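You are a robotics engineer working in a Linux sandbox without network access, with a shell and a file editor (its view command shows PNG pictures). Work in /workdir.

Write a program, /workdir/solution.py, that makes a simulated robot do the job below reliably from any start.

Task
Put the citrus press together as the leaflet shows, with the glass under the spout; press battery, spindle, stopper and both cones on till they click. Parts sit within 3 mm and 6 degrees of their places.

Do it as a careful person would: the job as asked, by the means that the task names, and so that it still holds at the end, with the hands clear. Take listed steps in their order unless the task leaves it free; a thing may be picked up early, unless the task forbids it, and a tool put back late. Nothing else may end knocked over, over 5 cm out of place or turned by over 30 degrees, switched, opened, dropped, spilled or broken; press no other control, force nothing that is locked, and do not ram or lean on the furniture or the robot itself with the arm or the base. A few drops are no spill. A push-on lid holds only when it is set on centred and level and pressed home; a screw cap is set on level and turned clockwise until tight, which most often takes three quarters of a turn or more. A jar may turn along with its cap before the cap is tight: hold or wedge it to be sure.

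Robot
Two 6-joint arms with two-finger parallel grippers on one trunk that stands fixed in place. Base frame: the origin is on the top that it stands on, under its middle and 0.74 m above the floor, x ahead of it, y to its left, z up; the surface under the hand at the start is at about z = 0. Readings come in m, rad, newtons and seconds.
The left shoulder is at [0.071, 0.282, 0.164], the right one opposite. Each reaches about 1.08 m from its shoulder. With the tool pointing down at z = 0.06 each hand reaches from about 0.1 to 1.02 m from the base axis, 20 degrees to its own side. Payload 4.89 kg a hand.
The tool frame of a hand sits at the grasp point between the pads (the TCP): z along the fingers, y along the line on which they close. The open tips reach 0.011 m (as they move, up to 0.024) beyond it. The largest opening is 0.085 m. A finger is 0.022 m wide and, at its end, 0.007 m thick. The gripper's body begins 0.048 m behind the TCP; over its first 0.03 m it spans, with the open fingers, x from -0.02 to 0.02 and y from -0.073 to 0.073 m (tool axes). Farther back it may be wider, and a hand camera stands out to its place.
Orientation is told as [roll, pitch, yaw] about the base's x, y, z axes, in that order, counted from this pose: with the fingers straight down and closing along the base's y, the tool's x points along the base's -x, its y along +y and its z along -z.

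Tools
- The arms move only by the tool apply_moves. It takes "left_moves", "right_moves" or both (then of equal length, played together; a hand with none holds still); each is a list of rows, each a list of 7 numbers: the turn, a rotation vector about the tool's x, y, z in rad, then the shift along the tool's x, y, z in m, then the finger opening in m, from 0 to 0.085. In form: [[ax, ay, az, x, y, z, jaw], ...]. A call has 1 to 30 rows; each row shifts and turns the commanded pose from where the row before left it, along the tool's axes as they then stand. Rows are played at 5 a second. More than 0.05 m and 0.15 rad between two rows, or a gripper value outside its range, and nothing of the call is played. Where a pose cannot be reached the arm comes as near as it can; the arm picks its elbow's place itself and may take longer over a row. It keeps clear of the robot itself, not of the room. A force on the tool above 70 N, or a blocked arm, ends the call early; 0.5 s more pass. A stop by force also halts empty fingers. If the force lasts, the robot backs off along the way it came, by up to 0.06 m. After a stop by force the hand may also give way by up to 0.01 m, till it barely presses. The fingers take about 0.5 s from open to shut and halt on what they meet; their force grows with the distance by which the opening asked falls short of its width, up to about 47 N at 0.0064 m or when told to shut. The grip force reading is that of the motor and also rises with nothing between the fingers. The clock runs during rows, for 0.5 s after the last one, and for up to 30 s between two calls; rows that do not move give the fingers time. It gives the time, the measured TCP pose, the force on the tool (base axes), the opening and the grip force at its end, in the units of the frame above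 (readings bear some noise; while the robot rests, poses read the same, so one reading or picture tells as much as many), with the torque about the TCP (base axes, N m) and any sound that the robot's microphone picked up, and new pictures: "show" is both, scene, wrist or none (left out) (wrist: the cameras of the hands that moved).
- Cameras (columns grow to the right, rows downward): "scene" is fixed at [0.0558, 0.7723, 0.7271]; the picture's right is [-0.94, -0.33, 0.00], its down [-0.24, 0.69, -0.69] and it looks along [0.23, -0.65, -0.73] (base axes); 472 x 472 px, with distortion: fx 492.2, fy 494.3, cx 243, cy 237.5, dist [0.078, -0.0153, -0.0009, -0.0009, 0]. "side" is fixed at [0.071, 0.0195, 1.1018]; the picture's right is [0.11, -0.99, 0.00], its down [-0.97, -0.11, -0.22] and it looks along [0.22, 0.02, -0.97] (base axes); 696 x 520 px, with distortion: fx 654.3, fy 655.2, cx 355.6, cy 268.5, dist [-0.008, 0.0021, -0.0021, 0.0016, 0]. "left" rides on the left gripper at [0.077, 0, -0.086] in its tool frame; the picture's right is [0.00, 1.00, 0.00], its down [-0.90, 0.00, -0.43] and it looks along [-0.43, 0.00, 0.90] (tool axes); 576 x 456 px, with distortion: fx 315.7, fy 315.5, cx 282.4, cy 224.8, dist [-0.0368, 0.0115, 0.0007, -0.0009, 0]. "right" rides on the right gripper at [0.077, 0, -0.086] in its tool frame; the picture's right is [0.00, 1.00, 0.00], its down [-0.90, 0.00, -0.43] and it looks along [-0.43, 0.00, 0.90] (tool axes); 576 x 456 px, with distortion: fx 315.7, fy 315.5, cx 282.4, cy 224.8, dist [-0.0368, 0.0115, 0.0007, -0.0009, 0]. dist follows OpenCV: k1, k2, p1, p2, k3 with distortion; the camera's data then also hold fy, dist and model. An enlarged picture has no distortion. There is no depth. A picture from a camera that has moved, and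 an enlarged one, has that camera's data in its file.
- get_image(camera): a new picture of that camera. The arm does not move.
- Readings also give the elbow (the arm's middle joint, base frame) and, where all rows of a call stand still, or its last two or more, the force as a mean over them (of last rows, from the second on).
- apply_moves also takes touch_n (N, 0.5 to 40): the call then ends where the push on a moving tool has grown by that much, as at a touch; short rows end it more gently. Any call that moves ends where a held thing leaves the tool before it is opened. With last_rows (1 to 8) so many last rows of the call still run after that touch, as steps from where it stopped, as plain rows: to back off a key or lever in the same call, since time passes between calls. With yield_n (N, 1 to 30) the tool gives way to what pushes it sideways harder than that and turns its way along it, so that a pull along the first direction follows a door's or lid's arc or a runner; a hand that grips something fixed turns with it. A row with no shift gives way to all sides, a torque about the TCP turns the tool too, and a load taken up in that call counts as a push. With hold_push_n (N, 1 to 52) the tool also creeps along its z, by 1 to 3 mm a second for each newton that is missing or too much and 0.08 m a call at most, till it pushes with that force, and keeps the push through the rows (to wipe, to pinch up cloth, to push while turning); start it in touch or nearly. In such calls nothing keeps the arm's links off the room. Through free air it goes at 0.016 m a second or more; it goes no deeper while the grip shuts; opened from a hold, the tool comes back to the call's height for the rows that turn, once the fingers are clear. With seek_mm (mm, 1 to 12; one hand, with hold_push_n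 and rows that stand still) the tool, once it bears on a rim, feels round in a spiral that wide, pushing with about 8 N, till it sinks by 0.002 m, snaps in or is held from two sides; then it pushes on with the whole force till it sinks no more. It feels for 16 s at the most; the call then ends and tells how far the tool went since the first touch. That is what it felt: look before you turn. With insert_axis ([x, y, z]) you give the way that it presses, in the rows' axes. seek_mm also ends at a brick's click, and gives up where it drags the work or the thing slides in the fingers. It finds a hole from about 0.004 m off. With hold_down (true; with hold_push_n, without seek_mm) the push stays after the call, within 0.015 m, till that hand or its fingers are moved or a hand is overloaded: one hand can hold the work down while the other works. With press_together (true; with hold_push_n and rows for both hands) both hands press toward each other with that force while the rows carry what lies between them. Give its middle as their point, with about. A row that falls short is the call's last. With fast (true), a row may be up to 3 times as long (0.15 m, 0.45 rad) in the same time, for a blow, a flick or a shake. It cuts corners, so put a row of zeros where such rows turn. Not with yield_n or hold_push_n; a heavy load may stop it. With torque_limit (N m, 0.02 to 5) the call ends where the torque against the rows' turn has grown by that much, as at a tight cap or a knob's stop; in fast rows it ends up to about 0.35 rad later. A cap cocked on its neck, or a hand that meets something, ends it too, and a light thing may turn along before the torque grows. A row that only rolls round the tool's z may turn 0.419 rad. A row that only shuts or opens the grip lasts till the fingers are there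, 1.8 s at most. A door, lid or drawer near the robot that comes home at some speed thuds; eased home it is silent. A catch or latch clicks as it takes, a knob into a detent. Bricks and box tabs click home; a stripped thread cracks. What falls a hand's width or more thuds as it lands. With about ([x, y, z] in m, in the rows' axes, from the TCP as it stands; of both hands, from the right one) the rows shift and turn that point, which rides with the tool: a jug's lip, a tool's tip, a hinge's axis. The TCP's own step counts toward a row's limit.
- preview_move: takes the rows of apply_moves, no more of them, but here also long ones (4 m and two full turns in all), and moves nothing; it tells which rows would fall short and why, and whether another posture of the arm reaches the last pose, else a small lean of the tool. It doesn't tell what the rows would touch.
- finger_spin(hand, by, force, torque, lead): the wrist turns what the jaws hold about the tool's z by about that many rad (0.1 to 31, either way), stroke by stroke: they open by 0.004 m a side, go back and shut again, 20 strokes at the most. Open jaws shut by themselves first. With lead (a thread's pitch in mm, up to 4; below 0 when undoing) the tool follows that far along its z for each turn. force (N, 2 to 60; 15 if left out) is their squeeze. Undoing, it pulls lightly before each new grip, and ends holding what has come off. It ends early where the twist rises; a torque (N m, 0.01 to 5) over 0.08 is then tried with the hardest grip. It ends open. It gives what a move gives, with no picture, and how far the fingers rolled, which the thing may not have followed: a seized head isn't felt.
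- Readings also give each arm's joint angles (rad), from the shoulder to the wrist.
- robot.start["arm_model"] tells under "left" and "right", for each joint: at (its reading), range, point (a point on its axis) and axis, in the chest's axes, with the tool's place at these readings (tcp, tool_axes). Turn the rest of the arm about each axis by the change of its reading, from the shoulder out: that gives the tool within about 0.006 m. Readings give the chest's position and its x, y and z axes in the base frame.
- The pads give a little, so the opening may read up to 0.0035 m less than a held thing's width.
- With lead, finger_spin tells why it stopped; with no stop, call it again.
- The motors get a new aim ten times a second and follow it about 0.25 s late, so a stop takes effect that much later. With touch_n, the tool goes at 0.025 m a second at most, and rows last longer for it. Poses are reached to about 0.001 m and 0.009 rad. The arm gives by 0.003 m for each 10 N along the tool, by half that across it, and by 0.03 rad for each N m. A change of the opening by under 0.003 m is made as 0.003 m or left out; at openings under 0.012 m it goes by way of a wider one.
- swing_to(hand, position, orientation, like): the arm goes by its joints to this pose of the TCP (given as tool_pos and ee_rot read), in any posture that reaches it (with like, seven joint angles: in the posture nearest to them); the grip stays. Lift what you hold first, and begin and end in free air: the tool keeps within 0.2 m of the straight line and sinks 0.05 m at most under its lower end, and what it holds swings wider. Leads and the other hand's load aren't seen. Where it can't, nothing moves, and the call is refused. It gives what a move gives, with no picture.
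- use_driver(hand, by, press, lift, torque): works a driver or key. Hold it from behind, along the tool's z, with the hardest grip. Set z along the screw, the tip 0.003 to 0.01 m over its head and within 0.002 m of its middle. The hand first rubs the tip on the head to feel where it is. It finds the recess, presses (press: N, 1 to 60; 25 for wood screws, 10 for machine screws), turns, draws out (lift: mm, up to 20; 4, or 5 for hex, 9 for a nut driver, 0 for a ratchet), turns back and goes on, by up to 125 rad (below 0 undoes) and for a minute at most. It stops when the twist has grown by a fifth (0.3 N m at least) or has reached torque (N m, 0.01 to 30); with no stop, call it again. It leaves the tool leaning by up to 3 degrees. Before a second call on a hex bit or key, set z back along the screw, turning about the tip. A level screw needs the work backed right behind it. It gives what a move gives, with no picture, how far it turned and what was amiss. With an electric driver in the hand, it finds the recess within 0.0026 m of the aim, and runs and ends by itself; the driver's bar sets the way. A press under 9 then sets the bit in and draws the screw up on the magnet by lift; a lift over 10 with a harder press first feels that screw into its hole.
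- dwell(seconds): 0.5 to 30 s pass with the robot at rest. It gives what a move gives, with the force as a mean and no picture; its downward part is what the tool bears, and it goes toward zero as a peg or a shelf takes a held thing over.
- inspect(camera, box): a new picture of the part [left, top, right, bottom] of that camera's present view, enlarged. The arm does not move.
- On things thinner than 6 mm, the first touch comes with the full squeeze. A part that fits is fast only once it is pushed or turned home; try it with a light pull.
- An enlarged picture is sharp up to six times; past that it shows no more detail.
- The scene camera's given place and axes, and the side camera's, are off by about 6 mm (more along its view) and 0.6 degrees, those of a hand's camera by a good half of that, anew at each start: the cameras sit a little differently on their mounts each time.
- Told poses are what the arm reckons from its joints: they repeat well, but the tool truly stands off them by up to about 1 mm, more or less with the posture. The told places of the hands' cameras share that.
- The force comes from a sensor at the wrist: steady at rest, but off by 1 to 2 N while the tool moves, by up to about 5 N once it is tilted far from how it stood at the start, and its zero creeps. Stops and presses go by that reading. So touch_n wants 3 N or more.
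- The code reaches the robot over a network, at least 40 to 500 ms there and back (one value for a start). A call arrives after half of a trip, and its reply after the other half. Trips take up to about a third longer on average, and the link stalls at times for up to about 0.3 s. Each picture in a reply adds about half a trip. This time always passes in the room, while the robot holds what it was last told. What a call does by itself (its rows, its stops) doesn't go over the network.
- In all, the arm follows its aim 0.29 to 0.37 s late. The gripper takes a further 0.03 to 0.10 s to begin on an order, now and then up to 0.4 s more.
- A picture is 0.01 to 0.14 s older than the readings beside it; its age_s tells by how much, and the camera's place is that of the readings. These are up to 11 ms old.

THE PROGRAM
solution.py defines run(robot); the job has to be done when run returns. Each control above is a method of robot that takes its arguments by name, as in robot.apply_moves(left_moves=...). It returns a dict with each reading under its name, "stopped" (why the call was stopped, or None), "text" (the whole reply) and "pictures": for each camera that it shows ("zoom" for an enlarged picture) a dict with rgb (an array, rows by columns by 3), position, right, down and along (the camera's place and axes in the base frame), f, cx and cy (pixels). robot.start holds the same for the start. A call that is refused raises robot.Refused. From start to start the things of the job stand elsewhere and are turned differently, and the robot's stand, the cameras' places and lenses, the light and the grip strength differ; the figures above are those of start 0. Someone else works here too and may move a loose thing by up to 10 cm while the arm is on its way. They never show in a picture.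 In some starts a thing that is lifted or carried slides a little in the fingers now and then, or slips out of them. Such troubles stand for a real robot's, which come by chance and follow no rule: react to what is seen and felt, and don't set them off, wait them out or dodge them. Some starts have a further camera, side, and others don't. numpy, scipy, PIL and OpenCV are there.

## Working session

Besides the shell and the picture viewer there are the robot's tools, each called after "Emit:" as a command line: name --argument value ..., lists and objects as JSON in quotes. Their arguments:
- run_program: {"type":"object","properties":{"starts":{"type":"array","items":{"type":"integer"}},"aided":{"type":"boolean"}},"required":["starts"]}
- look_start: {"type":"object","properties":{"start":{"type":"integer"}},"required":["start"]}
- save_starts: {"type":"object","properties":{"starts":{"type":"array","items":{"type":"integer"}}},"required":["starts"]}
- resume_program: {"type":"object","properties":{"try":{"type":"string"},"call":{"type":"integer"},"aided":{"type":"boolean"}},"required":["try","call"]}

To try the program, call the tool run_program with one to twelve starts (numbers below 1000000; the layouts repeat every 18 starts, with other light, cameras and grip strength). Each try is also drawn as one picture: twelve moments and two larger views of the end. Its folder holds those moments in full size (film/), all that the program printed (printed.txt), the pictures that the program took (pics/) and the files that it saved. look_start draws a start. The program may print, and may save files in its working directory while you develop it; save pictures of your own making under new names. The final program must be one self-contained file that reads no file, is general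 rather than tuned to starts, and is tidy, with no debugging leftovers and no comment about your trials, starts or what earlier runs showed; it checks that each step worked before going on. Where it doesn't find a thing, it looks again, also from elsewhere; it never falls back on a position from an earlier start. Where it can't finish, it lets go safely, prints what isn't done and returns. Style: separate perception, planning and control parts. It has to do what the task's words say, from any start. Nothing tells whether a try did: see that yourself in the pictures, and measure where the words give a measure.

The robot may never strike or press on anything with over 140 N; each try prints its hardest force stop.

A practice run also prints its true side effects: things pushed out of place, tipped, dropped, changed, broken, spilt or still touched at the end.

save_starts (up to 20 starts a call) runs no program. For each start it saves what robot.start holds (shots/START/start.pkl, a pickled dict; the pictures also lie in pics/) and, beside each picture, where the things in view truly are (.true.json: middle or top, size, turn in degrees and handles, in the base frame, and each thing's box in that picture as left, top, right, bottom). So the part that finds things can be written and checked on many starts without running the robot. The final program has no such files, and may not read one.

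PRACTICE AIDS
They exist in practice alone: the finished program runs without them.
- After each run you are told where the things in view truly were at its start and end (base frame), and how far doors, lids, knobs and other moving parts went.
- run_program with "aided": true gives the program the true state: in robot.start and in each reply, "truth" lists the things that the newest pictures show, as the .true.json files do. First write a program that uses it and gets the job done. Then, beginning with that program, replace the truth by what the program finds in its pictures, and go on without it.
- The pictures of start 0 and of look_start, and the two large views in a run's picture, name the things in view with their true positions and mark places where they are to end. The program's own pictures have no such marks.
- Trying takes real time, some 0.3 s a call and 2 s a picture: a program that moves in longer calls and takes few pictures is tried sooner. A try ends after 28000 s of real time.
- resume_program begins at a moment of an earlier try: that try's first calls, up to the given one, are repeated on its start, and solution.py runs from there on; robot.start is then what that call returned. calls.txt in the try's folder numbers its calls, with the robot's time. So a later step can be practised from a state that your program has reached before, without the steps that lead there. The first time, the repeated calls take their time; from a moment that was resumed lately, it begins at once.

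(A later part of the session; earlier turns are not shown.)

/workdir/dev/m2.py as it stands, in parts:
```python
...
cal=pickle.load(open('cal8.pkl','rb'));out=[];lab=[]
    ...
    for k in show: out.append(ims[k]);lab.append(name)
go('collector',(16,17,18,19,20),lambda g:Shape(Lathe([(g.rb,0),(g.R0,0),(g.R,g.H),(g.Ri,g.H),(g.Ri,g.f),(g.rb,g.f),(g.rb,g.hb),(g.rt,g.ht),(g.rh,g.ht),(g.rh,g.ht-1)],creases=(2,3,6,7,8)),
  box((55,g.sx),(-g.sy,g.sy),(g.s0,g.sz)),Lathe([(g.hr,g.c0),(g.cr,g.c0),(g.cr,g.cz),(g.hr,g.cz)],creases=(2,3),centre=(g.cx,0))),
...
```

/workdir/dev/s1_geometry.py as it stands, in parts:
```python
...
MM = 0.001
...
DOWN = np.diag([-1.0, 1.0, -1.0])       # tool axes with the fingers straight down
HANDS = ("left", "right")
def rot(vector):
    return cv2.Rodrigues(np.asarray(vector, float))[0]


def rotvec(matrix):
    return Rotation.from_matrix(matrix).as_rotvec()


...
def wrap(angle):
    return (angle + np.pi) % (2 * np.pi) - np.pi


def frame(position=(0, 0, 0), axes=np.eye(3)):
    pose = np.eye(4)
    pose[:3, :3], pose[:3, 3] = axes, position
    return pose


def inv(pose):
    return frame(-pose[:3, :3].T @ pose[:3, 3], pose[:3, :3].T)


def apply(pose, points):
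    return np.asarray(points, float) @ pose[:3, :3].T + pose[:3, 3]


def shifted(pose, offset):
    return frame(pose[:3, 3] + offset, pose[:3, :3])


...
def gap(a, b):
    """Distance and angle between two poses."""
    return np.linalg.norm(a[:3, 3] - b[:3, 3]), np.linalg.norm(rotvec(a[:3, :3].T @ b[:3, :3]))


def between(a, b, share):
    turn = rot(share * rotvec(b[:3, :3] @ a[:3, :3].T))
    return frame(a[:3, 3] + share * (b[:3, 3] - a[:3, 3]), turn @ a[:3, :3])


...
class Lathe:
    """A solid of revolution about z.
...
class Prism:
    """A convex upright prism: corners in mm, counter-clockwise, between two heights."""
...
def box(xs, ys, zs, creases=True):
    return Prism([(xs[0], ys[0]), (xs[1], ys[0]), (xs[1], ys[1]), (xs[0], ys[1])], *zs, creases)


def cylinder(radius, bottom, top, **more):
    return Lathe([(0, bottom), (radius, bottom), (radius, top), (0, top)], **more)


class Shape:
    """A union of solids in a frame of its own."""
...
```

View /tmp/m.png

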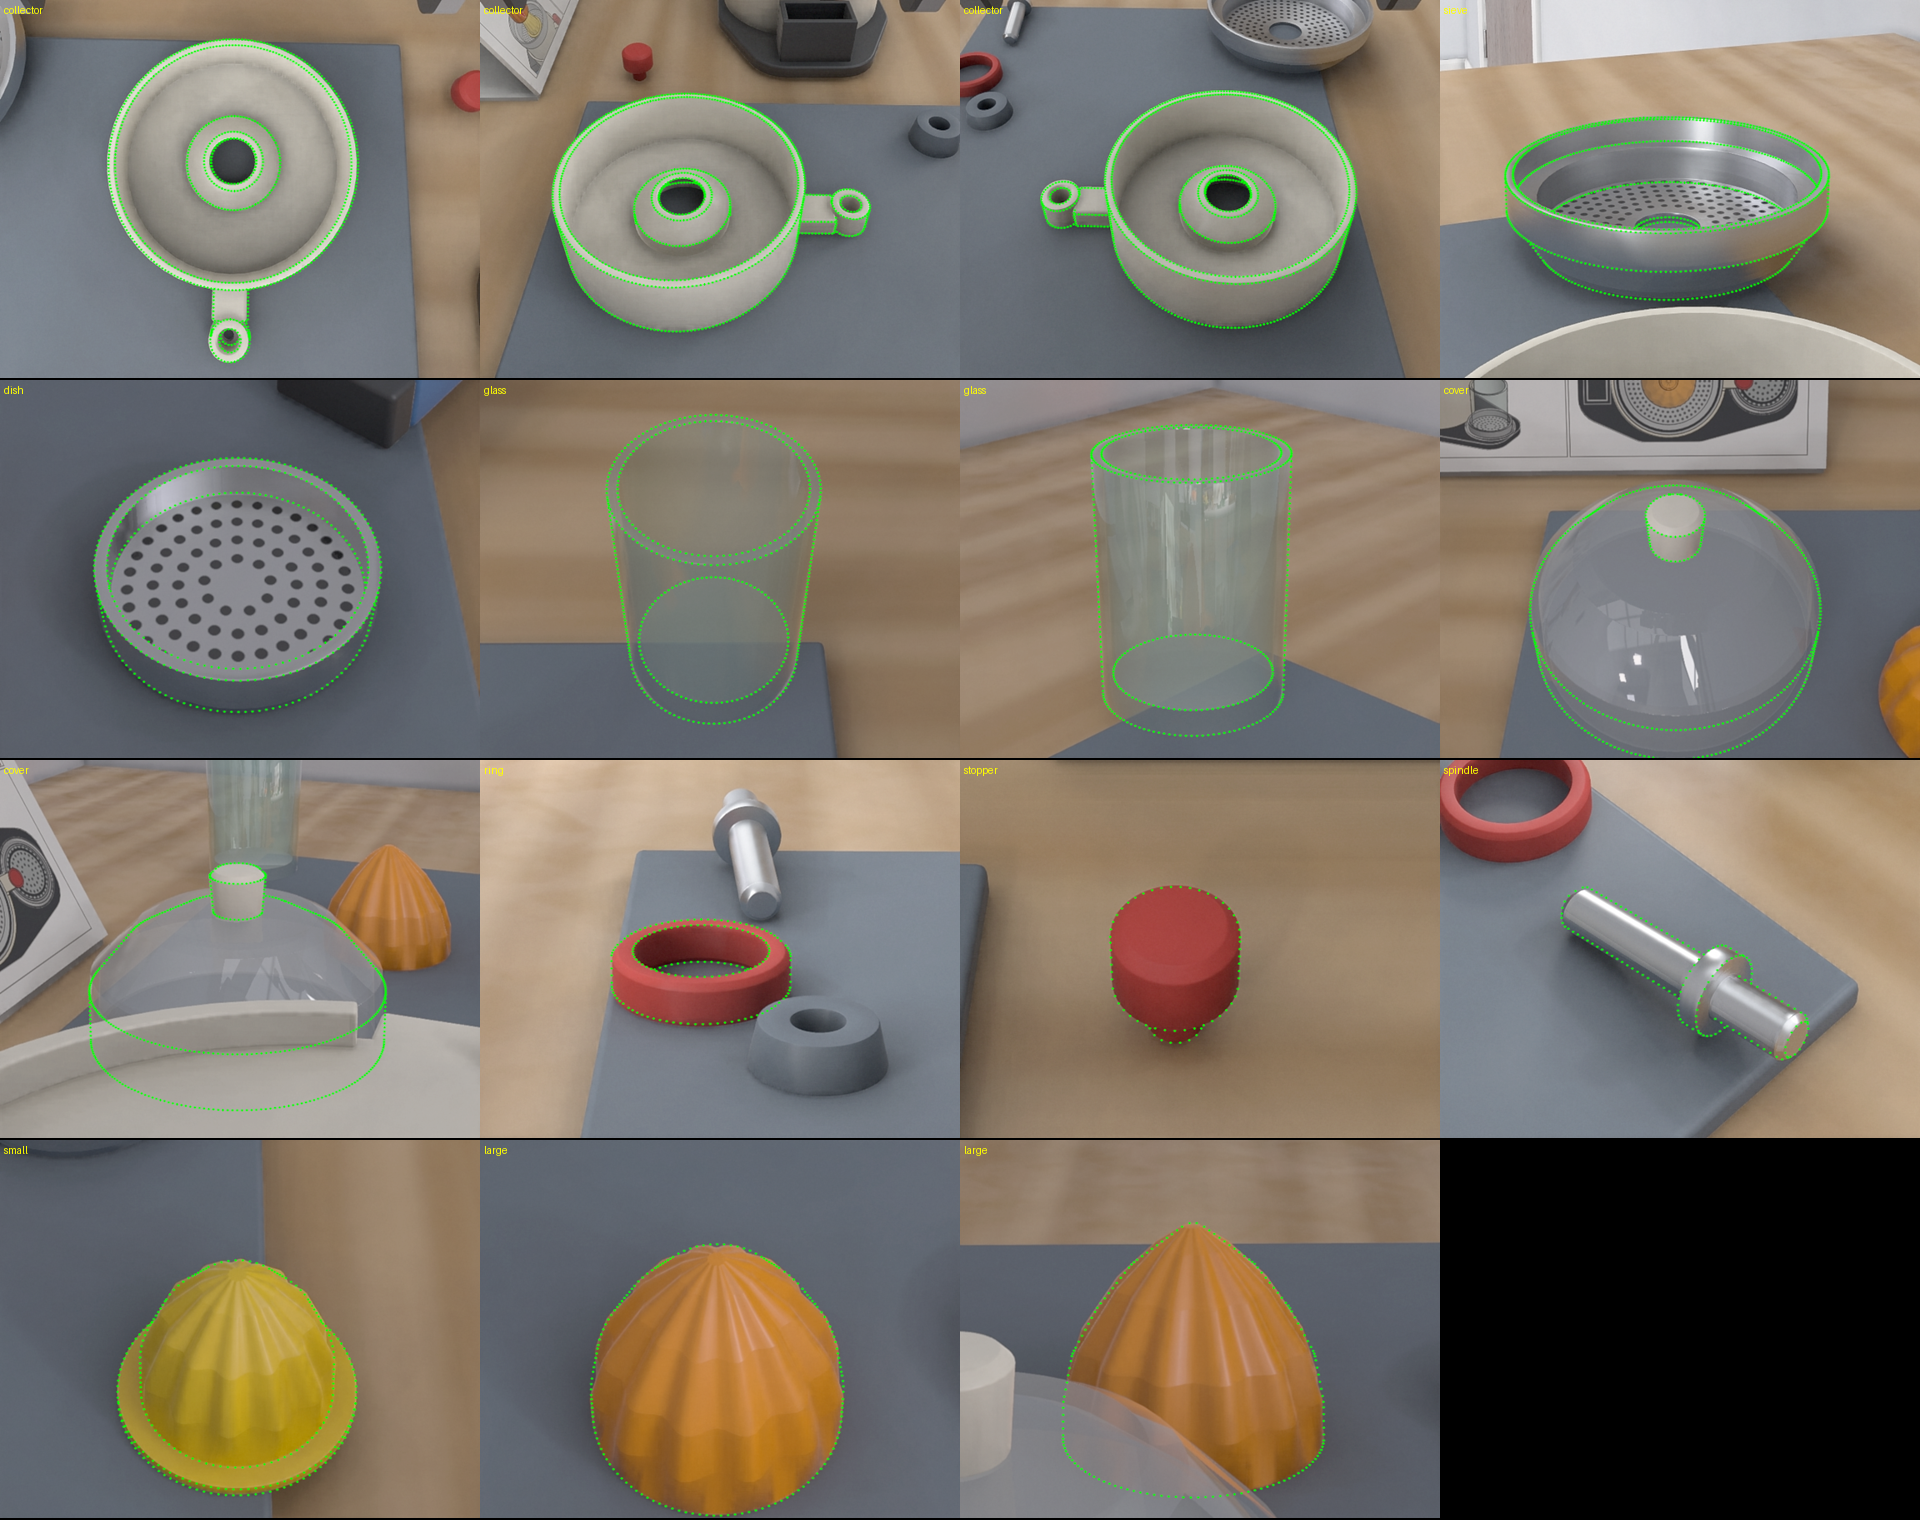

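```bash
cd /workdir/dev
cat > s2_parts.py <<'E'


# ======================================================================================
# The press and its parts (mm). Each part's frame has z up and its origin at the foot, as assembled.
# ======================================================================================

BOARD_TOP = 8 * MM
SOCKETS = ((-82, -88), (-82, 32))       # two empty holders on one of the boards

FOOT = [(-95.5, -22), (-93.5, -31), (-86, -39), (-30, -65), (30, -65), (122, -41.5), (133, -34),
        (137.5, -22)]
FOOT += [(x, -y) for x, y in reversed(FOOT)]

BASE = Shape(
    Prism(FOOT, 0.5, 11.5, creases=False),
    cylinder(60.9, 11.5, 99.7, creases=(1,)),
    Lathe([(57, 99.7), (60.9, 99.7), (60.9, 105.4), (57, 105.4)], creases=(2, 3), notch=0.2),
    Lathe([(5.3, 99.7), (12.9, 99.7), (12.9, 105.4), (6.2, 105.4), (5.3, 104.5)], creases=(1, 4)),
    box((60, 69.8), (-9, 9), (93, 99.7)),
    box((-89.7, -86.2), (-24, 24), (11.5, 43.5), creases=False),
    box((-64.8, -61.3), (-24, 24), (11.5, 43.5), creases=False),
    box((-89.7, -61.3), (20.7, 24), (11.5, 43.5), creases=False),
    box((-89.7, -61.3), (-24, -20.7), (11.5, 43.5), creases=False),
    Lathe([(34.7, 11.5), (37, 11.5), (37, 14.7), (34.7, 14.7)], creases=(3,), centre=(100, 0)))

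LEAFLET = Shape(Prism([(0, 0), (190, 0), (190, 262), (186, 265)], -210, 210))
LEAFLET_UPRIGHT = frame(axes=np.array([[1.0, 0, 0], [0, 0, -1], [0, 1, 0]]))
BOARD = Shape(box((-125, 125), (-145, 145), (0, 8), creases=False))
SOCKET = Shape(Lathe([(5.5, 0), (15, 0), (12.5, 13.5), (5.5, 13.5)], creases=(2, 3)))


@dataclass(frozen=True)
class Grip:
    """A place on a part that the pads can pinch (mm)."""
    width: float
    low: float                  # the pads may cover the part from this height ...
    high: float                 # ... to this one
    wall: float = 0.0           # radius of the wall that is pinched; 0 for a grip right across
    azimuths: tuple = ()        # closing directions in degrees; none where any will do
    pitches: tuple = (0,)       # angles of the fingers from the part's downward axis, in degrees
    squeeze: float = 7.0        # how far the opening asked falls short of the width
    cost: float = 0.0


@dataclass(frozen=True)
class Part:
    name: str
    shape: Shape
    seat: tuple                 # place of its origin in the base's frame (mm)
    grips: tuple
    colour: str                 # what tells it from the table
    rests: tuple = (0,)         # tilts of its axis at which it lies still, in degrees
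    symmetry: int = 0           # how many turns about z look alike; 0 for a round part
    entry: float = 10.0         # how far above its seat it first meets the press (mm)
    clicks: bool = False
    turns_over: bool = False    # alike either way up

    @property
    def height(self):
        return self.shape.points[:, 2].max()


ANY_PITCH = tuple(range(-180, 180, 15))
LEANING = (0, -10, 10, -16, 16, -22, 22)

PARTS = (
    Part("battery", Shape(box((-10, 10), (-20, 20), (0, 52), creases=False),
                          box((-10, 10), (-20, 20), (52, 64), creases=False)),
         (-75.5, 0, 12),
         (Grip(40, 42, 64, azimuths=(90, 270), pitches=ANY_PITCH),
          Grip(40, 21, 43, azimuths=(90, 270), pitches=ANY_PITCH, cost=1),
          Grip(20, 42, 64, azimuths=(0, 180), pitches=ANY_PITCH, cost=1)),
         "blue", rests=(0, 90, 180), symmetry=2, entry=32, clicks=True),
    Part("drip dish", Shape(Lathe([(0, 0), (32.2, 0), (32.9, 12.7), (30.1, 12.7), (30.1, 2.8), (0, 2.8)],
                                  creases=(2, 3, 4))),
         (100, 0, 12), (Grip(66, 4.5, 13, pitches=LEANING),), "steel", entry=3),
    Part("glass", Shape(Lathe([(0, 0), (26, 0), (27.8, 71.6), (25, 71.6), (23, 6), (0, 6)], creases=(2, 3)),
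                        cylinder(23, 5.9, 6), opaque=False),
         (100, 0, 15), (Grip(55, 48, 72, pitches=ANY_PITCH, squeeze=4),), "glass",
         rests=(0, 91.5), entry=10),
    Part("spindle", Shape(Lathe([(0, 0), (3.8, 0), (4.9, 1.1), (4.9, 18), (8.9, 18), (8.9, 23), (5, 23),
                                 (5, 60.5), (3.5, 62), (0, 62)], creases=(1, 4, 5, 8))),
         (0, 0, 88), (Grip(10, 34, 62, pitches=ANY_PITCH),), "steel",
         rests=(96, 0), entry=18, clicks=True),
    Part("seal ring", Shape(Lathe([(14.5, 0), (18, 0), (19, 1), (19, 7.7), (17.9, 8.8), (14.5, 8.8)],
                                  creases=(5,))),
         (0, 0, 100), (Grip(38, 1.8, 9, pitches=LEANING, squeeze=3),), "red", entry=6, turns_over=True),
    Part("collector", Shape(
        Lathe([(20, 0), (55.8, 0), (55.8, 33.6), (52.9, 33.6), (52.9, 3), (22.9, 3), (22.9, 10.8),
               (14.1, 17.4), (10.9, 17.4), (10.9, 16), (20, 9)], creases=(2, 3, 6, 8)),
        box((55, 72), (-8, 8), (0.3, 9.6)),
        Lathe([(4.9, 0), (8.9, 0), (8.9, 13), (4.9, 13)], creases=(2, 3), centre=(80, 0))),
         (0, 0, 100), (Grip(3.5, 15, 34, wall=54.4),), "cream", symmetry=1, entry=6),
    Part("stopper", Shape(Lathe([(0, 0), (3.4, 0), (4.4, 1), (4.4, 11.2), (9.9, 11.2), (9.9, 22), (8.6, 23.4),
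                                 (0, 23.4)])),
         (80, 0, 102), (Grip(20, 12.5, 24, pitches=ANY_PITCH),), "red",
         rests=(0, 90, 180), entry=11, clicks=True),
    Part("sieve", Shape(Lathe([(12, 0), (48, 0), (51.5, 4), (52, 15), (57.7, 15), (57.7, 27), (54.9, 27),
                               (54.9, 17.5), (49, 17.5), (48, 2.5), (12, 2.5)], creases=(5, 6, 7, 8, 10))),
         (0, 0, 119), (Grip(3.5, 19, 27, wall=56.3),), "steel", entry=15),
    Part("small cone", Shape(Lathe([(0, 0), (25.9, 0), (25.9, 2.3), (21, 2.3), (20.5, 12), (16.4, 22),
                                    (10.3, 30), (2, 37), (0, 37)], creases=(2,))),
         (0, 0, 124), (Grip(42, 4, 14),), "yellow", entry=26, clicks=True),
    Part("large cone", Shape(Lathe([(0, 0), (28.8, 0), (28.6, 8), (26.7, 18), (21.5, 28), (14, 38), (2, 48),
                                    (0, 48)])),
         (0, 0, 127), (Grip(57, 2.5, 14),), "orange", entry=34, clicks=True),
    Part("dust cover", Shape(Lathe([(0, 0), (53.8, 0), (53.8, 21), (42, 35), (25, 46), (0, 47)], creases=(2,)),
                             Lathe([(0, 47), (8.9, 47), (10, 59.8), (7.8, 62), (0, 62)], creases=(2,))),
         (0, 0, 136.5), (Grip(20, 49.5, 62),), "knob", entry=10),
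)
PART = {part.name: part for part in PARTS}


def seat_pose(part, base):
    return base @ frame(np.array(part.seat) * MM)


# ======================================================================================
# The robot's build
# ======================================================================================

JAW_MAX = 0.085
CAMERA_MOUNT = frame((0.077, 0, -0.086), np.array([[0, -0.902, -0.431], [1, 0, 0], [0, -0.431, 0.902]])
                     / [1, math.hypot(0.902, 0.431), math.hypot(0.902, 0.431)])


def tip_reach(opening):
    """How far the fingertips stand beyond the TCP; they swing back as they open."""
    link = 0.06
    return 0.024 - link + math.sqrt(link ** 2 - (opening / 2 - 0.005) ** 2)


def finger_shape(opening):
    """The fingers as solids in the tool frame, for telling what they hide."""
    half, tip = opening / 2 / MM, tip_reach(opening) / MM
    solids = []
    for s in (1, -1):
        solids.append(box((-12, 12), sorted((s * (half - 0.3), s * (half + 9.5))), (tip - 40, tip + 1)))
        solids.append(box((-21, 21), sorted((s * (half + 1), s * (half + 33))), (tip - 75, tip - 33)))
    return Shape(*solids, box((-38, 38), (-40, 40), (-120, -62)))


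def hand_spheres(opening):
    """The gripper and its camera as spheres in the tool frame: x, y, z, radius, margin to keep."""
    half, tip = opening / 2, tip_reach(opening)
    spheres = []
    for s in (1, -1):
        for x in (-0.0105, -0.005, 0, 0.005, 0.0105):
            for back in (0.0005, 0.006, 0.013, 0.022, 0.032):
                spheres += [(x, s * (half + out), tip - back, 0.0005, 0.0008) for out in (0.0005, 0.0075)]
        for x in (-0.007, 0.007):
            spheres += [(x, s * (half + 0.009), tip - 0.034, 0.007, 0.002),
                        (x, s * (half + 0.017), tip - 0.043, 0.007, 0.002),
                        (x, s * (half + 0.025), tip - 0.052, 0.008, 0.002),
                        (x, s * (half / 2 + 0.043), -0.064, 0.012, 0.003), (x, s * 0.052, -0.083, 0.016, 0.003)]
        for x in (-0.012, 0, 0.012):
            spheres += [(x, s * (half + 0.007), tip - 0.046, 0.008, 0.002),
                        (x, s * (half / 2 + 0.01), -0.058, 0.008, 0.002)]
        spheres += [(x, s * 0.018, -0.083, 0.02, 0.003) for x in (-0.014, 0.014)]
    spheres += [(0, 0, -0.108, 0.04, 0.004), (0, 0, -0.135, 0.042, 0.005), (0.05, 0, -0.11, 0.015, 0.006),
                (0.081, 0, -0.095, 0.027, 0.008)]
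    return np.array(spheres)


class Chain:
    """Kinematics of one arm, with the elbow up and the wrist as it stands at the start."""

    UPPER, FORE, OFFSET, WRIST, TOOL = 0.425, 0.392, 0.134, 0.1, 0.242

    def __init__(self, hand, start):
        model = start["arm_model"][hand]
        self.side = 1 if hand == "right" else -1
        self.shoulder = np.array(start["chest position"]) + model["point"][0]
        self.low, self.high = np.delete(np.array(model["range"]), 2, 0).T + [[0.05], [-0.05]]
        self.low[2], self.low[4], self.high[4] = 0.3, 0.3, np.pi - 0.3      # off the singular postures

    def joints_at(self, qs):
        """Sideways axis, elbow, three wrist points and tool poses for rows of joint angles."""
        qs = np.atleast_2d(qs)
        azimuth = self.side * qs[:, :1]
        ahead = np.cos(azimuth) * X + np.sin(azimuth) * Y
        aside = self.side * (np.cos(azimuth) * Y - np.sin(azimuth) * X)

        def leaning(angle):
            return np.sin(angle)[:, None] * ahead + np.cos(angle)[:, None] * Z

        elbow = self.shoulder + self.UPPER * leaning(qs[:, 1])
        first = elbow + self.FORE * leaning(qs[:, 1] + qs[:, 2])
        second = first + self.OFFSET * aside
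        lean = qs[:, 1] + qs[:, 2] - qs[:, 3] + np.pi / 2
        link = leaning(lean)
        third = second + self.WRIST * link
        tz = np.cos(qs[:, 4:5]) * aside + np.sin(qs[:, 4:5]) * leaning(lean + np.pi / 2)
        tx = -np.cos(qs[:, 5:]) * link - self.side * np.sin(qs[:, 5:]) * np.cross(tz, link)
        tools = np.tile(np.eye(4), (len(qs), 1, 1))
        tools[:, :3] = np.stack([tx, np.cross(tz, tx), tz, third + self.TOOL * tz], 2)
        return aside, elbow, first, second, third, tools

    def forward(self, qs):
        return self.joints_at(qs)[-1]

    def inverse(self, poses):
        """Joint angles for tool poses; rows of NaN where there are none."""
        poses = np.reshape(poses, (-1, 4, 4))
        tx, tz = poses[:, :3, 0], poses[:, :3, 2]
        third = poses[:, :3, 3] - self.TOOL * tz - self.shoulder
        reach = np.hypot(third[:, 0], third[:, 1])
        azimuth = (np.arctan2(third[:, 1], third[:, 0])
                   - self.side * np.arcsin(np.minimum(self.OFFSET / reach, 1)))[:, None]
        ahead = np.cos(azimuth) * X + np.sin(azimuth) * Y
        aside = self.side * (np.cos(azimuth) * Y - np.sin(azimuth) * X)
        lean = np.arctan2((tz * ahead).sum(1), tz[:, 2]) - np.pi / 2
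        link = np.sin(lean)[:, None] * ahead + np.cos(lean)[:, None] * Z
        second = third - self.WRIST * link
        out, up = (second * ahead).sum(1), second[:, 2]
        cosine = (out ** 2 + up ** 2 - self.UPPER ** 2 - self.FORE ** 2) / (2 * self.UPPER * self.FORE)
        bend = np.arccos(np.clip(cosine, -1, 1))
        lift = np.arctan2(out, up) - np.arctan2(self.FORE * np.sin(bend), self.UPPER + self.FORE * np.cos(bend))
        qs = np.stack([self.side * azimuth[:, 0], lift, bend, wrap(lift + bend + np.pi / 2 - lean - 1.8) + 1.8,
                       np.arccos(np.clip((tz * aside).sum(1), -1, 1)),
                       self.side * np.arctan2(-(tx * np.cross(tz, link)).sum(1), -(tx * link).sum(1))], 1)
        qs[(reach < self.OFFSET + 0.03) | (qs < self.low).any(1) | (qs > self.high).any(1)] = np.nan
        return qs

    def link_spheres(self, qs):
        """Spheres round the links, from the pedestal out: centres, radii, and the link of each."""
        aside, elbow, first, second, third, tools = self.joints_at(qs)
        shoulder = self.shoulder + 0 * elbow
        link, tz = (third - second) / self.WRIST, tools[:, :3, 2]
        tubes = ((shoulder - 0.13 * Z, shoulder + 0.015 * Z, 0.072, 3, 0),
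                 (shoulder + 0.08 * aside, shoulder + 0.16 * aside, 0.068, 2, 0),
                 (shoulder + 0.138 * aside, elbow + 0.138 * aside, 0.058, 9, 0),
                 (elbow, elbow + 0.16 * aside, 0.066, 4, 1),
                 (elbow + 0.007 * aside, first + 0.007 * aside, 0.047, 9, 1),
                 (first - 0.02 * aside, second, 0.047, 5, 2),
                 (second - 0.03 * link, third, 0.047, 4, 2),
                 (third - 0.03 * tz, third + 0.08 * tz, 0.046, 4, 3))
        centres = np.concatenate([np.linspace(a, b, n, axis=1) for a, b, _, n, _ in tubes], 1)
        counts = [tube[3] for tube in tubes]
        return centres, np.repeat([t[2] for t in tubes], counts), np.repeat([t[4] for t in tubes], counts), tools
E
cat > s4_planning.py <<'E'


# ======================================================================================
# Planning: what is where, free paths, grasps
# ======================================================================================

PARKED = np.array([0.0, -0.25, 1.15, 0.9, np.pi / 2, 0.0])
STAND = Shape(box((-300, 85), (-55, 55), (0, 150)), box((-400, 10), (-55, 55), (150, 720)),
              box((-250, 0), (-100, 100), (720, 950)))


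class World:
    """What is known of the table: the press, the loose parts and whatever else is in the way."""

    def __init__(self):
        self.base = None
        self.loose = {}                 # name: pose in the robot's frame
        self.fitted = {}                # name: pose in the base's frame
        self.boards, self.sockets = [], []
        self.leaflet = None
        self.right_end, self.left_end, self.far_end = -0.58, 0.68, 0.68

    def press(self):
        """The base and what has been put on it, as shapes with their poses."""
        if self.base is None:
            return []
        return [(BASE, self.base)] + [(PART[n].shape, self.base @ p) for n, p in self.fitted.items()]

    def fixtures(self):
        things = [(STAND, frame())] + [(BOARD, p) for p in self.boards] + [(SOCKET, p) for p in self.sockets]
        if self.leaflet is None:
            return things + [(Shape(box((440, 750), (-600, 600), (0, 270))), frame())]
        return things + [(LEAFLET, self.leaflet @ LEAFLET_UPRIGHT)]

    def obstacles(self, without=(), press=True):
        things = self.fixtures() + [(PART[n].shape, p) for n, p in self.loose.items() if n not in without]
        if self.base is None:
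            return things + [(Shape(box((100, 500), (-600, 600), (0, 120))), frame())]
        return things + (self.press() if press else [])


def clearances(points, room, obstacles):
    """For each point, how much more than its room it has to the table and the obstacles (3 cm at most)."""
    slack = np.minimum(points[:, 2] - room, 0.03)
    for shape, pose in obstacles:
        offsets = points - apply(pose, shape.middle)
        near = np.flatnonzero(np.einsum("ij,ij->i", offsets, offsets) < (shape.radius + room + 0.03) ** 2)
        if len(near):
            local = apply(inv(pose), points[near])
            beyond = np.maximum(shape.points.min(0) - local, local - shape.points.max(0)).max(1)
            close = beyond < room[near] + 0.03
            near = near[close]
            slack[near] = np.minimum(slack[near], shape.distance(local[close]) - room[near])
    return slack


@dataclass
class Load:
    """A part in a hand."""
    part: Part
    in_tool: np.ndarray


class Planner:
    def __init__(self, world, start):
        self.world = world
        self.chains = {hand: Chain(hand, start) for hand in HANDS}
        self.random = np.random.default_rng(0)

    def hand_slack(self, tools, opening, obstacles, load=None):
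        """For each tool pose, the spare room of the gripper and its load; below zero they touch."""
        spheres = hand_spheres(opening)
        centres, room = spheres[:, :3], spheres[:, 3] + spheres[:, 4]
        if load is not None:
            centres = np.r_[centres, apply(load.in_tool, load.part.shape.points)]
            room = np.r_[room, np.zeros(len(load.part.shape.points))]
        tools = np.reshape(tools, (-1, 4, 4))
        points = centres @ tools[:, :3, :3].transpose(0, 2, 1) + tools[:, None, :3, 3]
        slack = clearances(points.reshape(-1, 3), np.tile(room, len(tools)), obstacles)
        return slack.reshape(len(tools), -1).min(1)

    def body(self, hand, qs):
        """Coarse spheres round an arm and its gripper: centres, radii, links (4 is the gripper)."""
        centres, radii, links, tools = self.chains[hand].link_spheres(qs)
        gripper = np.array([(0, 0, -0.11, 0.05), (0.08, 0, -0.095, 0.03), (0, 0.04, -0.06, 0.04),
                            (0, -0.04, -0.06, 0.04), (0, 0.03, -0.005, 0.03), (0, -0.03, -0.005, 0.03)])
        carried = gripper[:, :3] @ tools[:, :3, :3].transpose(0, 2, 1) + tools[:, None, :3, 3]
        return np.concatenate([centres, carried], 1), np.r_[radii, gripper[:, 3]], np.r_[links, [4] * len(gripper)]

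    def arm_slack(self, hand, qs, obstacles, other=PARKED):
        """For each posture, the spare room of the links: to things, walls, themselves and the other arm."""
        qs = np.atleast_2d(qs)
        valid = ~np.isnan(qs[:, 0])
        result = np.full(len(qs), -1.0)
        if not valid.any():
            return result
        centres, radii, links = self.body(hand, qs[valid])
        count = len(centres)

        def apart(a, ra, b, rb):
            distances = np.linalg.norm(a[:, :, None] - b[:, None], axis=3) - ra[:, None] - rb
            return distances.reshape(count, -1).min(1)

        outer = (links > 0) & (links < 4)
        things = clearances(centres[:, outer].reshape(-1, 3), np.tile(radii[outer] + 0.008, count), obstacles)
        walls = np.minimum.reduce([centres[..., 1] - self.world.right_end, self.world.left_end - centres[..., 1],
                                   self.world.far_end - centres[..., 0]]) - radii
        theirs, their_radii, _ = self.body(other_hand(hand), other)
        result[valid] = np.minimum.reduce([
            things.reshape(count, -1).min(1), walls.min(1), apart(centres, radii, theirs, their_radii) - 0.025,
            apart(centres[:, links >= 2], radii[links >= 2], centres[:, links == 0], radii[links == 0]) - 0.012,
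            apart(centres[:, links == 4], radii[links == 4], centres[:, links == 1], radii[links == 1]) - 0.012])
        return result

    def route(self, hand, start, goal, opening, load=None, other=PARKED):
        """Postures to pass on a free way from start to goal, or None."""
        chain = self.chains[hand]
        obstacles = self.world.obstacles(without=[load.part.name] if load else [])

        def slack(qs):
            return np.minimum(self.hand_slack(chain.forward(qs), opening, obstacles, load) - 0.015,
                              self.arm_slack(hand, qs, obstacles, other))

        ends = chain.forward([start, goal])[:, :3, 3]
        tight = np.minimum(slack(np.array([start, goal])), 0) - 0.001

        def free(a, b):
            qs = np.linspace(a, b, 2 + int(np.abs(b - a) @ [30, 30, 22, 14, 10, 5]))
            away = np.linalg.norm(chain.forward(qs)[:, None, :3, 3] - ends, axis=2)
            allowed = np.minimum(tight * np.clip(1.5 - away / 0.12, 0, 1), 0).min(1)
            return bool((slack(qs) >= allowed).all())

        if free(start, goal):
            return [goal]
        lifted = [chain.inverse(shifted(pose, rise * Z))[0]
                  for rise in (0.06, 0.12, 0.2) for pose in chain.forward([start, goal])]
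        middle = chain.forward((start + goal) / 2)[0]
        lifted += [chain.inverse(shifted(middle, rise * Z))[0] for rise in (0.08, 0.16)]
        strays = start + (goal - start) * self.random.random((60, 1)) + self.random.normal(0, 0.35, (60, 6))
        vias = [q for q in lifted + [PARKED] + list(np.clip(strays, chain.low, chain.high))
                if not np.isnan(q[0]) and slack(q[None])[0] >= 0]
        vias.sort(key=lambda q: np.linalg.norm(q - start) + np.linalg.norm(q - goal))
        reached, leading = [], []
        for via in vias:
            from_start, to_goal = free(start, via), free(via, goal)
            if from_start and to_goal:
                return [via, goal]
            for first, second in ([(via, q) for q in leading[:3]] if from_start else
                                  [(q, via) for q in reached[:3]] if to_goal else []):
                if free(first, second):
                    return [first, second, goal]
            reached += [via] * from_start
            leading += [via] * to_goal
        return None


def other_hand(hand):
    return HANDS[1 - HANDS.index(hand)]


def looking_at(target, azimuth, elevation, distance):
    """The tool pose whose camera sees the target clear of the fingers, from this side and height."""
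    along = -(math.cos(elevation) * (math.cos(azimuth) * X + math.sin(azimuth) * Y) + math.sin(elevation) * Z)
    right = math.sin(azimuth) * X - math.cos(azimuth) * Y
    axes = np.stack([right, np.cross(along, right), along], 1) @ rot([-0.22, 0, 0])
    return frame(target - distance * along, axes) @ inv(CAMERA_MOUNT)
E
cat > s5_control.py <<'E'


# ======================================================================================
# Control: one arm
# ======================================================================================

class Setback(Exception):
    """A step didn't go as planned; it may be tried again."""


class Arm:
    ROW_SHIFT, ROW_TURN = 0.048, 0.145

    def __init__(self, robot, hand, chain):
        self.robot, self.hand, self.chain = robot, hand, chain
        self.jaw = JAW_MAX
        self.load = None
        self.note(robot.start)
        self.aim = self.pose

    def note(self, reply):
        self.reply = reply
        turn = Rotation.from_euler("xyz", reply[f"{self.hand}_ee_rot"]).as_matrix()
        self.pose = frame(reply[f"{self.hand}_tool_pos"], turn @ DOWN)
        self.joints = np.delete(np.array(reply[f"{self.hand}_joint angles"], float), 2)
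        self.force = np.array(reply[f"{self.hand}_force"], float)
        self.opening = reply[f"{self.hand}_opening"]
        return reply

    def play(self, poses, **options):
        """Command a run of tool poses, one a row. Returns why it was stopped, or None."""
        for first in range(0, len(poses), 30):
            rows = []
            for pose in poses[first:first + 30]:
                step = inv(self.aim) @ pose
                rows.append([*rotvec(step[:3, :3]).tolist(), *step[:3, 3].tolist(), float(self.jaw)])
                self.aim = pose
            reply = self.note(self.robot.apply_moves(**{f"{self.hand}_moves": rows}, **options))
            distance, angle = gap(self.aim, self.pose)
            if reply["stopped"] or distance > 0.02 or angle > 0.1:
                self.aim = self.pose
                return reply["stopped"] or "the arm fell short"
        return None

    def line(self, goal, step=ROW_SHIFT, **options):
        distance, angle = gap(self.aim, goal)
        count = max(1, math.ceil(distance / step), math.ceil(angle / self.ROW_TURN))
        return self.play([between(self.aim, goal, (k + 1) / count) for k in range(count)], **options)

    def follow(self, postures, goal):
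        """Go through postures by the joints and end at the tool pose goal."""
        corners = [self.joints, *postures]
        fine = self.chain.forward(np.concatenate([np.linspace(a, b, 2 + int(np.abs(b - a).max() / 0.008))
                                                  for a, b in zip(corners, corners[1:])]))
        poses = [self.aim]
        for last, pose in zip(fine, [*fine[1:], goal]):
            distance, angle = gap(poses[-1], pose)
            if distance > self.ROW_SHIFT or angle > self.ROW_TURN:
                poses.append(last)
        return self.play(poses[1:] + [goal])
E
cat > ex2.py <<'E'

import pickle
STATIONS=[(0.26,180,85,.48),(0.26,95,66,.47),(0.26,265,62,.47),(0.26,180,108,.47),(0.0,180,80,.48),(0.0,120,60,.47)]
def run(robot):
    w=World();pl=Planner(w,robot.start);A={h:Arm(robot,h,pl.chains[h]) for h in HANDS};out=[]
    def go(h,T):
        a=A[h];q=a.chain.inverse(T)[0]
        r=pl.route(h,a.joints,q,a.jaw,other=A[other_hand(h)].joints) if not np.isnan(q[0]) else None
        if r is None: print('no route',h,T[:3,3],q,pl.arm_slack(h,q,w.obstacles()));return False
        s=a.follow(r,T);print(h,len(r),s,np.round(gap(T,a.pose),4),a.reply['time'])
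        if s: print(a.reply['text'])
        return True
    for h in HANDS: A[h].line(shifted(A[h].pose,0.1*Z))
    for h in HANDS:
        if not go(h,pl.chains[h].forward(PARKED)[0]): A[h].follow([PARKED],pl.chains[h].forward(PARKED)[0])
    for h in HANDS:
        s=1 if h=='left' else -1
        for y,az,el,d in STATIONS:
            if go(h,looking_at(np.array([0.32,s*y-(0.07 if s<0 and y else 0),0]),s*np.radians(az),np.radians(el),d)):
                p=robot.inspect(camera=h,box=[91,0,475,304])['pictures']['zoom'];out.append(dict(h=h,p=p,T=A[h].pose,jaw=A[h].opening))
        go(h,pl.chains[h].forward(PARKED)[0])
    pickle.dump(out,open('survey.pkl','wb'))
E
cat s1_geometry.py s2_parts.py s4_planning.py s5_control.py ex2.py > ../solution.py
cat > t.py <<'E'
import sys;sys.path.insert(0,'..')
from solution import *
import time
d=pickle.load(open('../shots/0/start.pkl','rb'));w=World();pl=Planner(w,d)
print([round(tip_reach(o),4) for o in (0,.01,.02,.04,.06,.085)])
for h in HANDS:
    s=1 if h=='left' else -1;last=PARKED
    print(pl.chains[h].forward(PARKED)[0][:3,3],pl.arm_slack(h,PARKED,w.obstacles()))
    for y,az,el,dd in STATIONS:
        T=looking_at(np.array([0.32,s*y-(0.07 if s<0 and y else 0),0]),s*np.radians(az),np.radians(el),dd);q=pl.chains[h].inverse(T)[0]
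        t=time.time();r=pl.route(h,last,q,.085) if not np.isnan(q[0]) else None
        print(h,T[:3,3].round(2),q.round(2),pl.arm_slack(h,q,w.obstacles()).round(3),pl.hand_slack(T,.085,w.obstacles()).round(3),r and len(r),round(time.time()-t,2));last=q if r else last
E
python3 t.py
```

```text
[0.0238, 0.024, 0.0238, 0.0221, 0.0185, 0.0108]
[0.36181747 0.286      0.57755889] [0.03]
left [0.34 0.26 0.38] [ 0.08 -0.37  1.75  1.24  1.56  0.08] [0.03] [0.03] 1 0.01
left [0.31 0.36 0.36] [-0.51 -0.68  1.96  1.2   1.39 -2.  ] [0.021] [0.03] 1 0.01
left [0.31 0.14 0.35] [ 0.64 -0.21  1.73  1.38  1.79  2.13] [0.03] [0.03] 1 0.02
left [0.49 0.26 0.33] [0.05 0.19 1.35 1.   1.55 0.04] [0.007] [0.03] 1 0.02
left [0.31 0.   0.38] [ 0.74 -0.03  1.5   1.43  1.54  0.74] [0.03] [0.03] 1 0.01
left [0.25 0.12 0.35] [ 0.51 -0.58  2.07  1.74  1.42 -0.52] [0.03] [0.03] 1 0.01
[ 0.36181747 -0.286       0.57755889] [0.03]
right [ 0.34 -0.33  0.38] [-0.14 -0.44  1.79  1.21  1.59 -0.14] [0.03] [0.03] 1 0.01
right [ 0.31 -0.43  0.36] [-0.78 -0.66  1.95  1.16  1.42 -2.27] [-0.006] [0.03] 1 0.01
right [ 0.31 -0.21  0.35] [ 0.48 -0.35  1.84  1.39  1.81  1.97] [0.027] [0.03] 1 0.02
right [ 0.49 -0.33  0.33] [-0.08  0.15  1.4   1.01  1.61 -0.07] [0.007] [0.03] 1 0.02
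right [ 0.31 -0.    0.38] [ 0.74 -0.03  1.5   1.43  1.54  0.74] [0.03] [0.03] 1 0.01
right [ 0.25 -0.12  0.35] [ 0.51 -0.58  2.07  1.74  1.42 -0.52] [-0.02] [0.03] 1 0.01
```

```bash
cd /workdir/dev; sed -i 's/^STATIONS=.*/STATIONS=[(0.26,180,85,.48),(0.26,105,73,.47),(0.26,265,62,.47),(0.26,180,106,.48),(0.0,180,80,.48),(0.0,92,60,.47)]/' ex2.py; cat s1_geometry.py s2_parts.py s4_planning.py s5_control.py ex2.py > ../solution.py; python3 t.py
```

```text
[0.0238, 0.024, 0.0238, 0.0221, 0.0185, 0.0108]
[0.36181747 0.286      0.57755889] [0.03]
left [0.34 0.26 0.38] [ 0.08 -0.37  1.75  1.24  1.56  0.08] [0.03] [0.03] 1 0.01
left [0.31 0.31 0.37] [-0.19 -0.65  1.94  1.3   1.5  -1.5 ] [0.03] [0.03] 1 0.01
left [0.31 0.14 0.35] [ 0.64 -0.21  1.73  1.38  1.79  2.13] [0.03] [0.03] 1 0.02
left [0.48 0.26 0.35] [0.05 0.15 1.36 1.   1.55 0.04] [0.024] [0.03] 1 0.01
left [0.31 0.   0.38] [ 0.74 -0.03  1.5   1.43  1.54  0.74] [0.03] [0.03] 1 0.01
left [0.32 0.14 0.35] [ 0.28 -0.46  1.97  1.6   1.29 -1.24] [0.03] [0.03] 1 0.01
[ 0.36181747 -0.286       0.57755889] [0.03]
right [ 0.34 -0.33  0.38] [-0.14 -0.44  1.79  1.21  1.59 -0.14] [0.03] [0.03] 1 0.01
right [ 0.31 -0.38  0.37] [-0.5  -0.69  1.95  1.24  1.5  -1.81] [0.021] [0.03] 1 0.01
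right [ 0.31 -0.21  0.35] [ 0.48 -0.35  1.84  1.39  1.81  1.97] [0.027] [0.03] 1 0.01
right [ 0.48 -0.33  0.35] [-0.08  0.11  1.4   1.01  1.61 -0.07] [0.024] [0.03] 1 0.01
right [ 0.31 -0.    0.38] [ 0.74 -0.03  1.5   1.43  1.54  0.74] [0.03] [0.03] 1 0.02
right [ 0.32 -0.14  0.35] [ 0.28 -0.46  1.97  1.6   1.29 -1.24] [0.03] [0.03] 1 0.02
```

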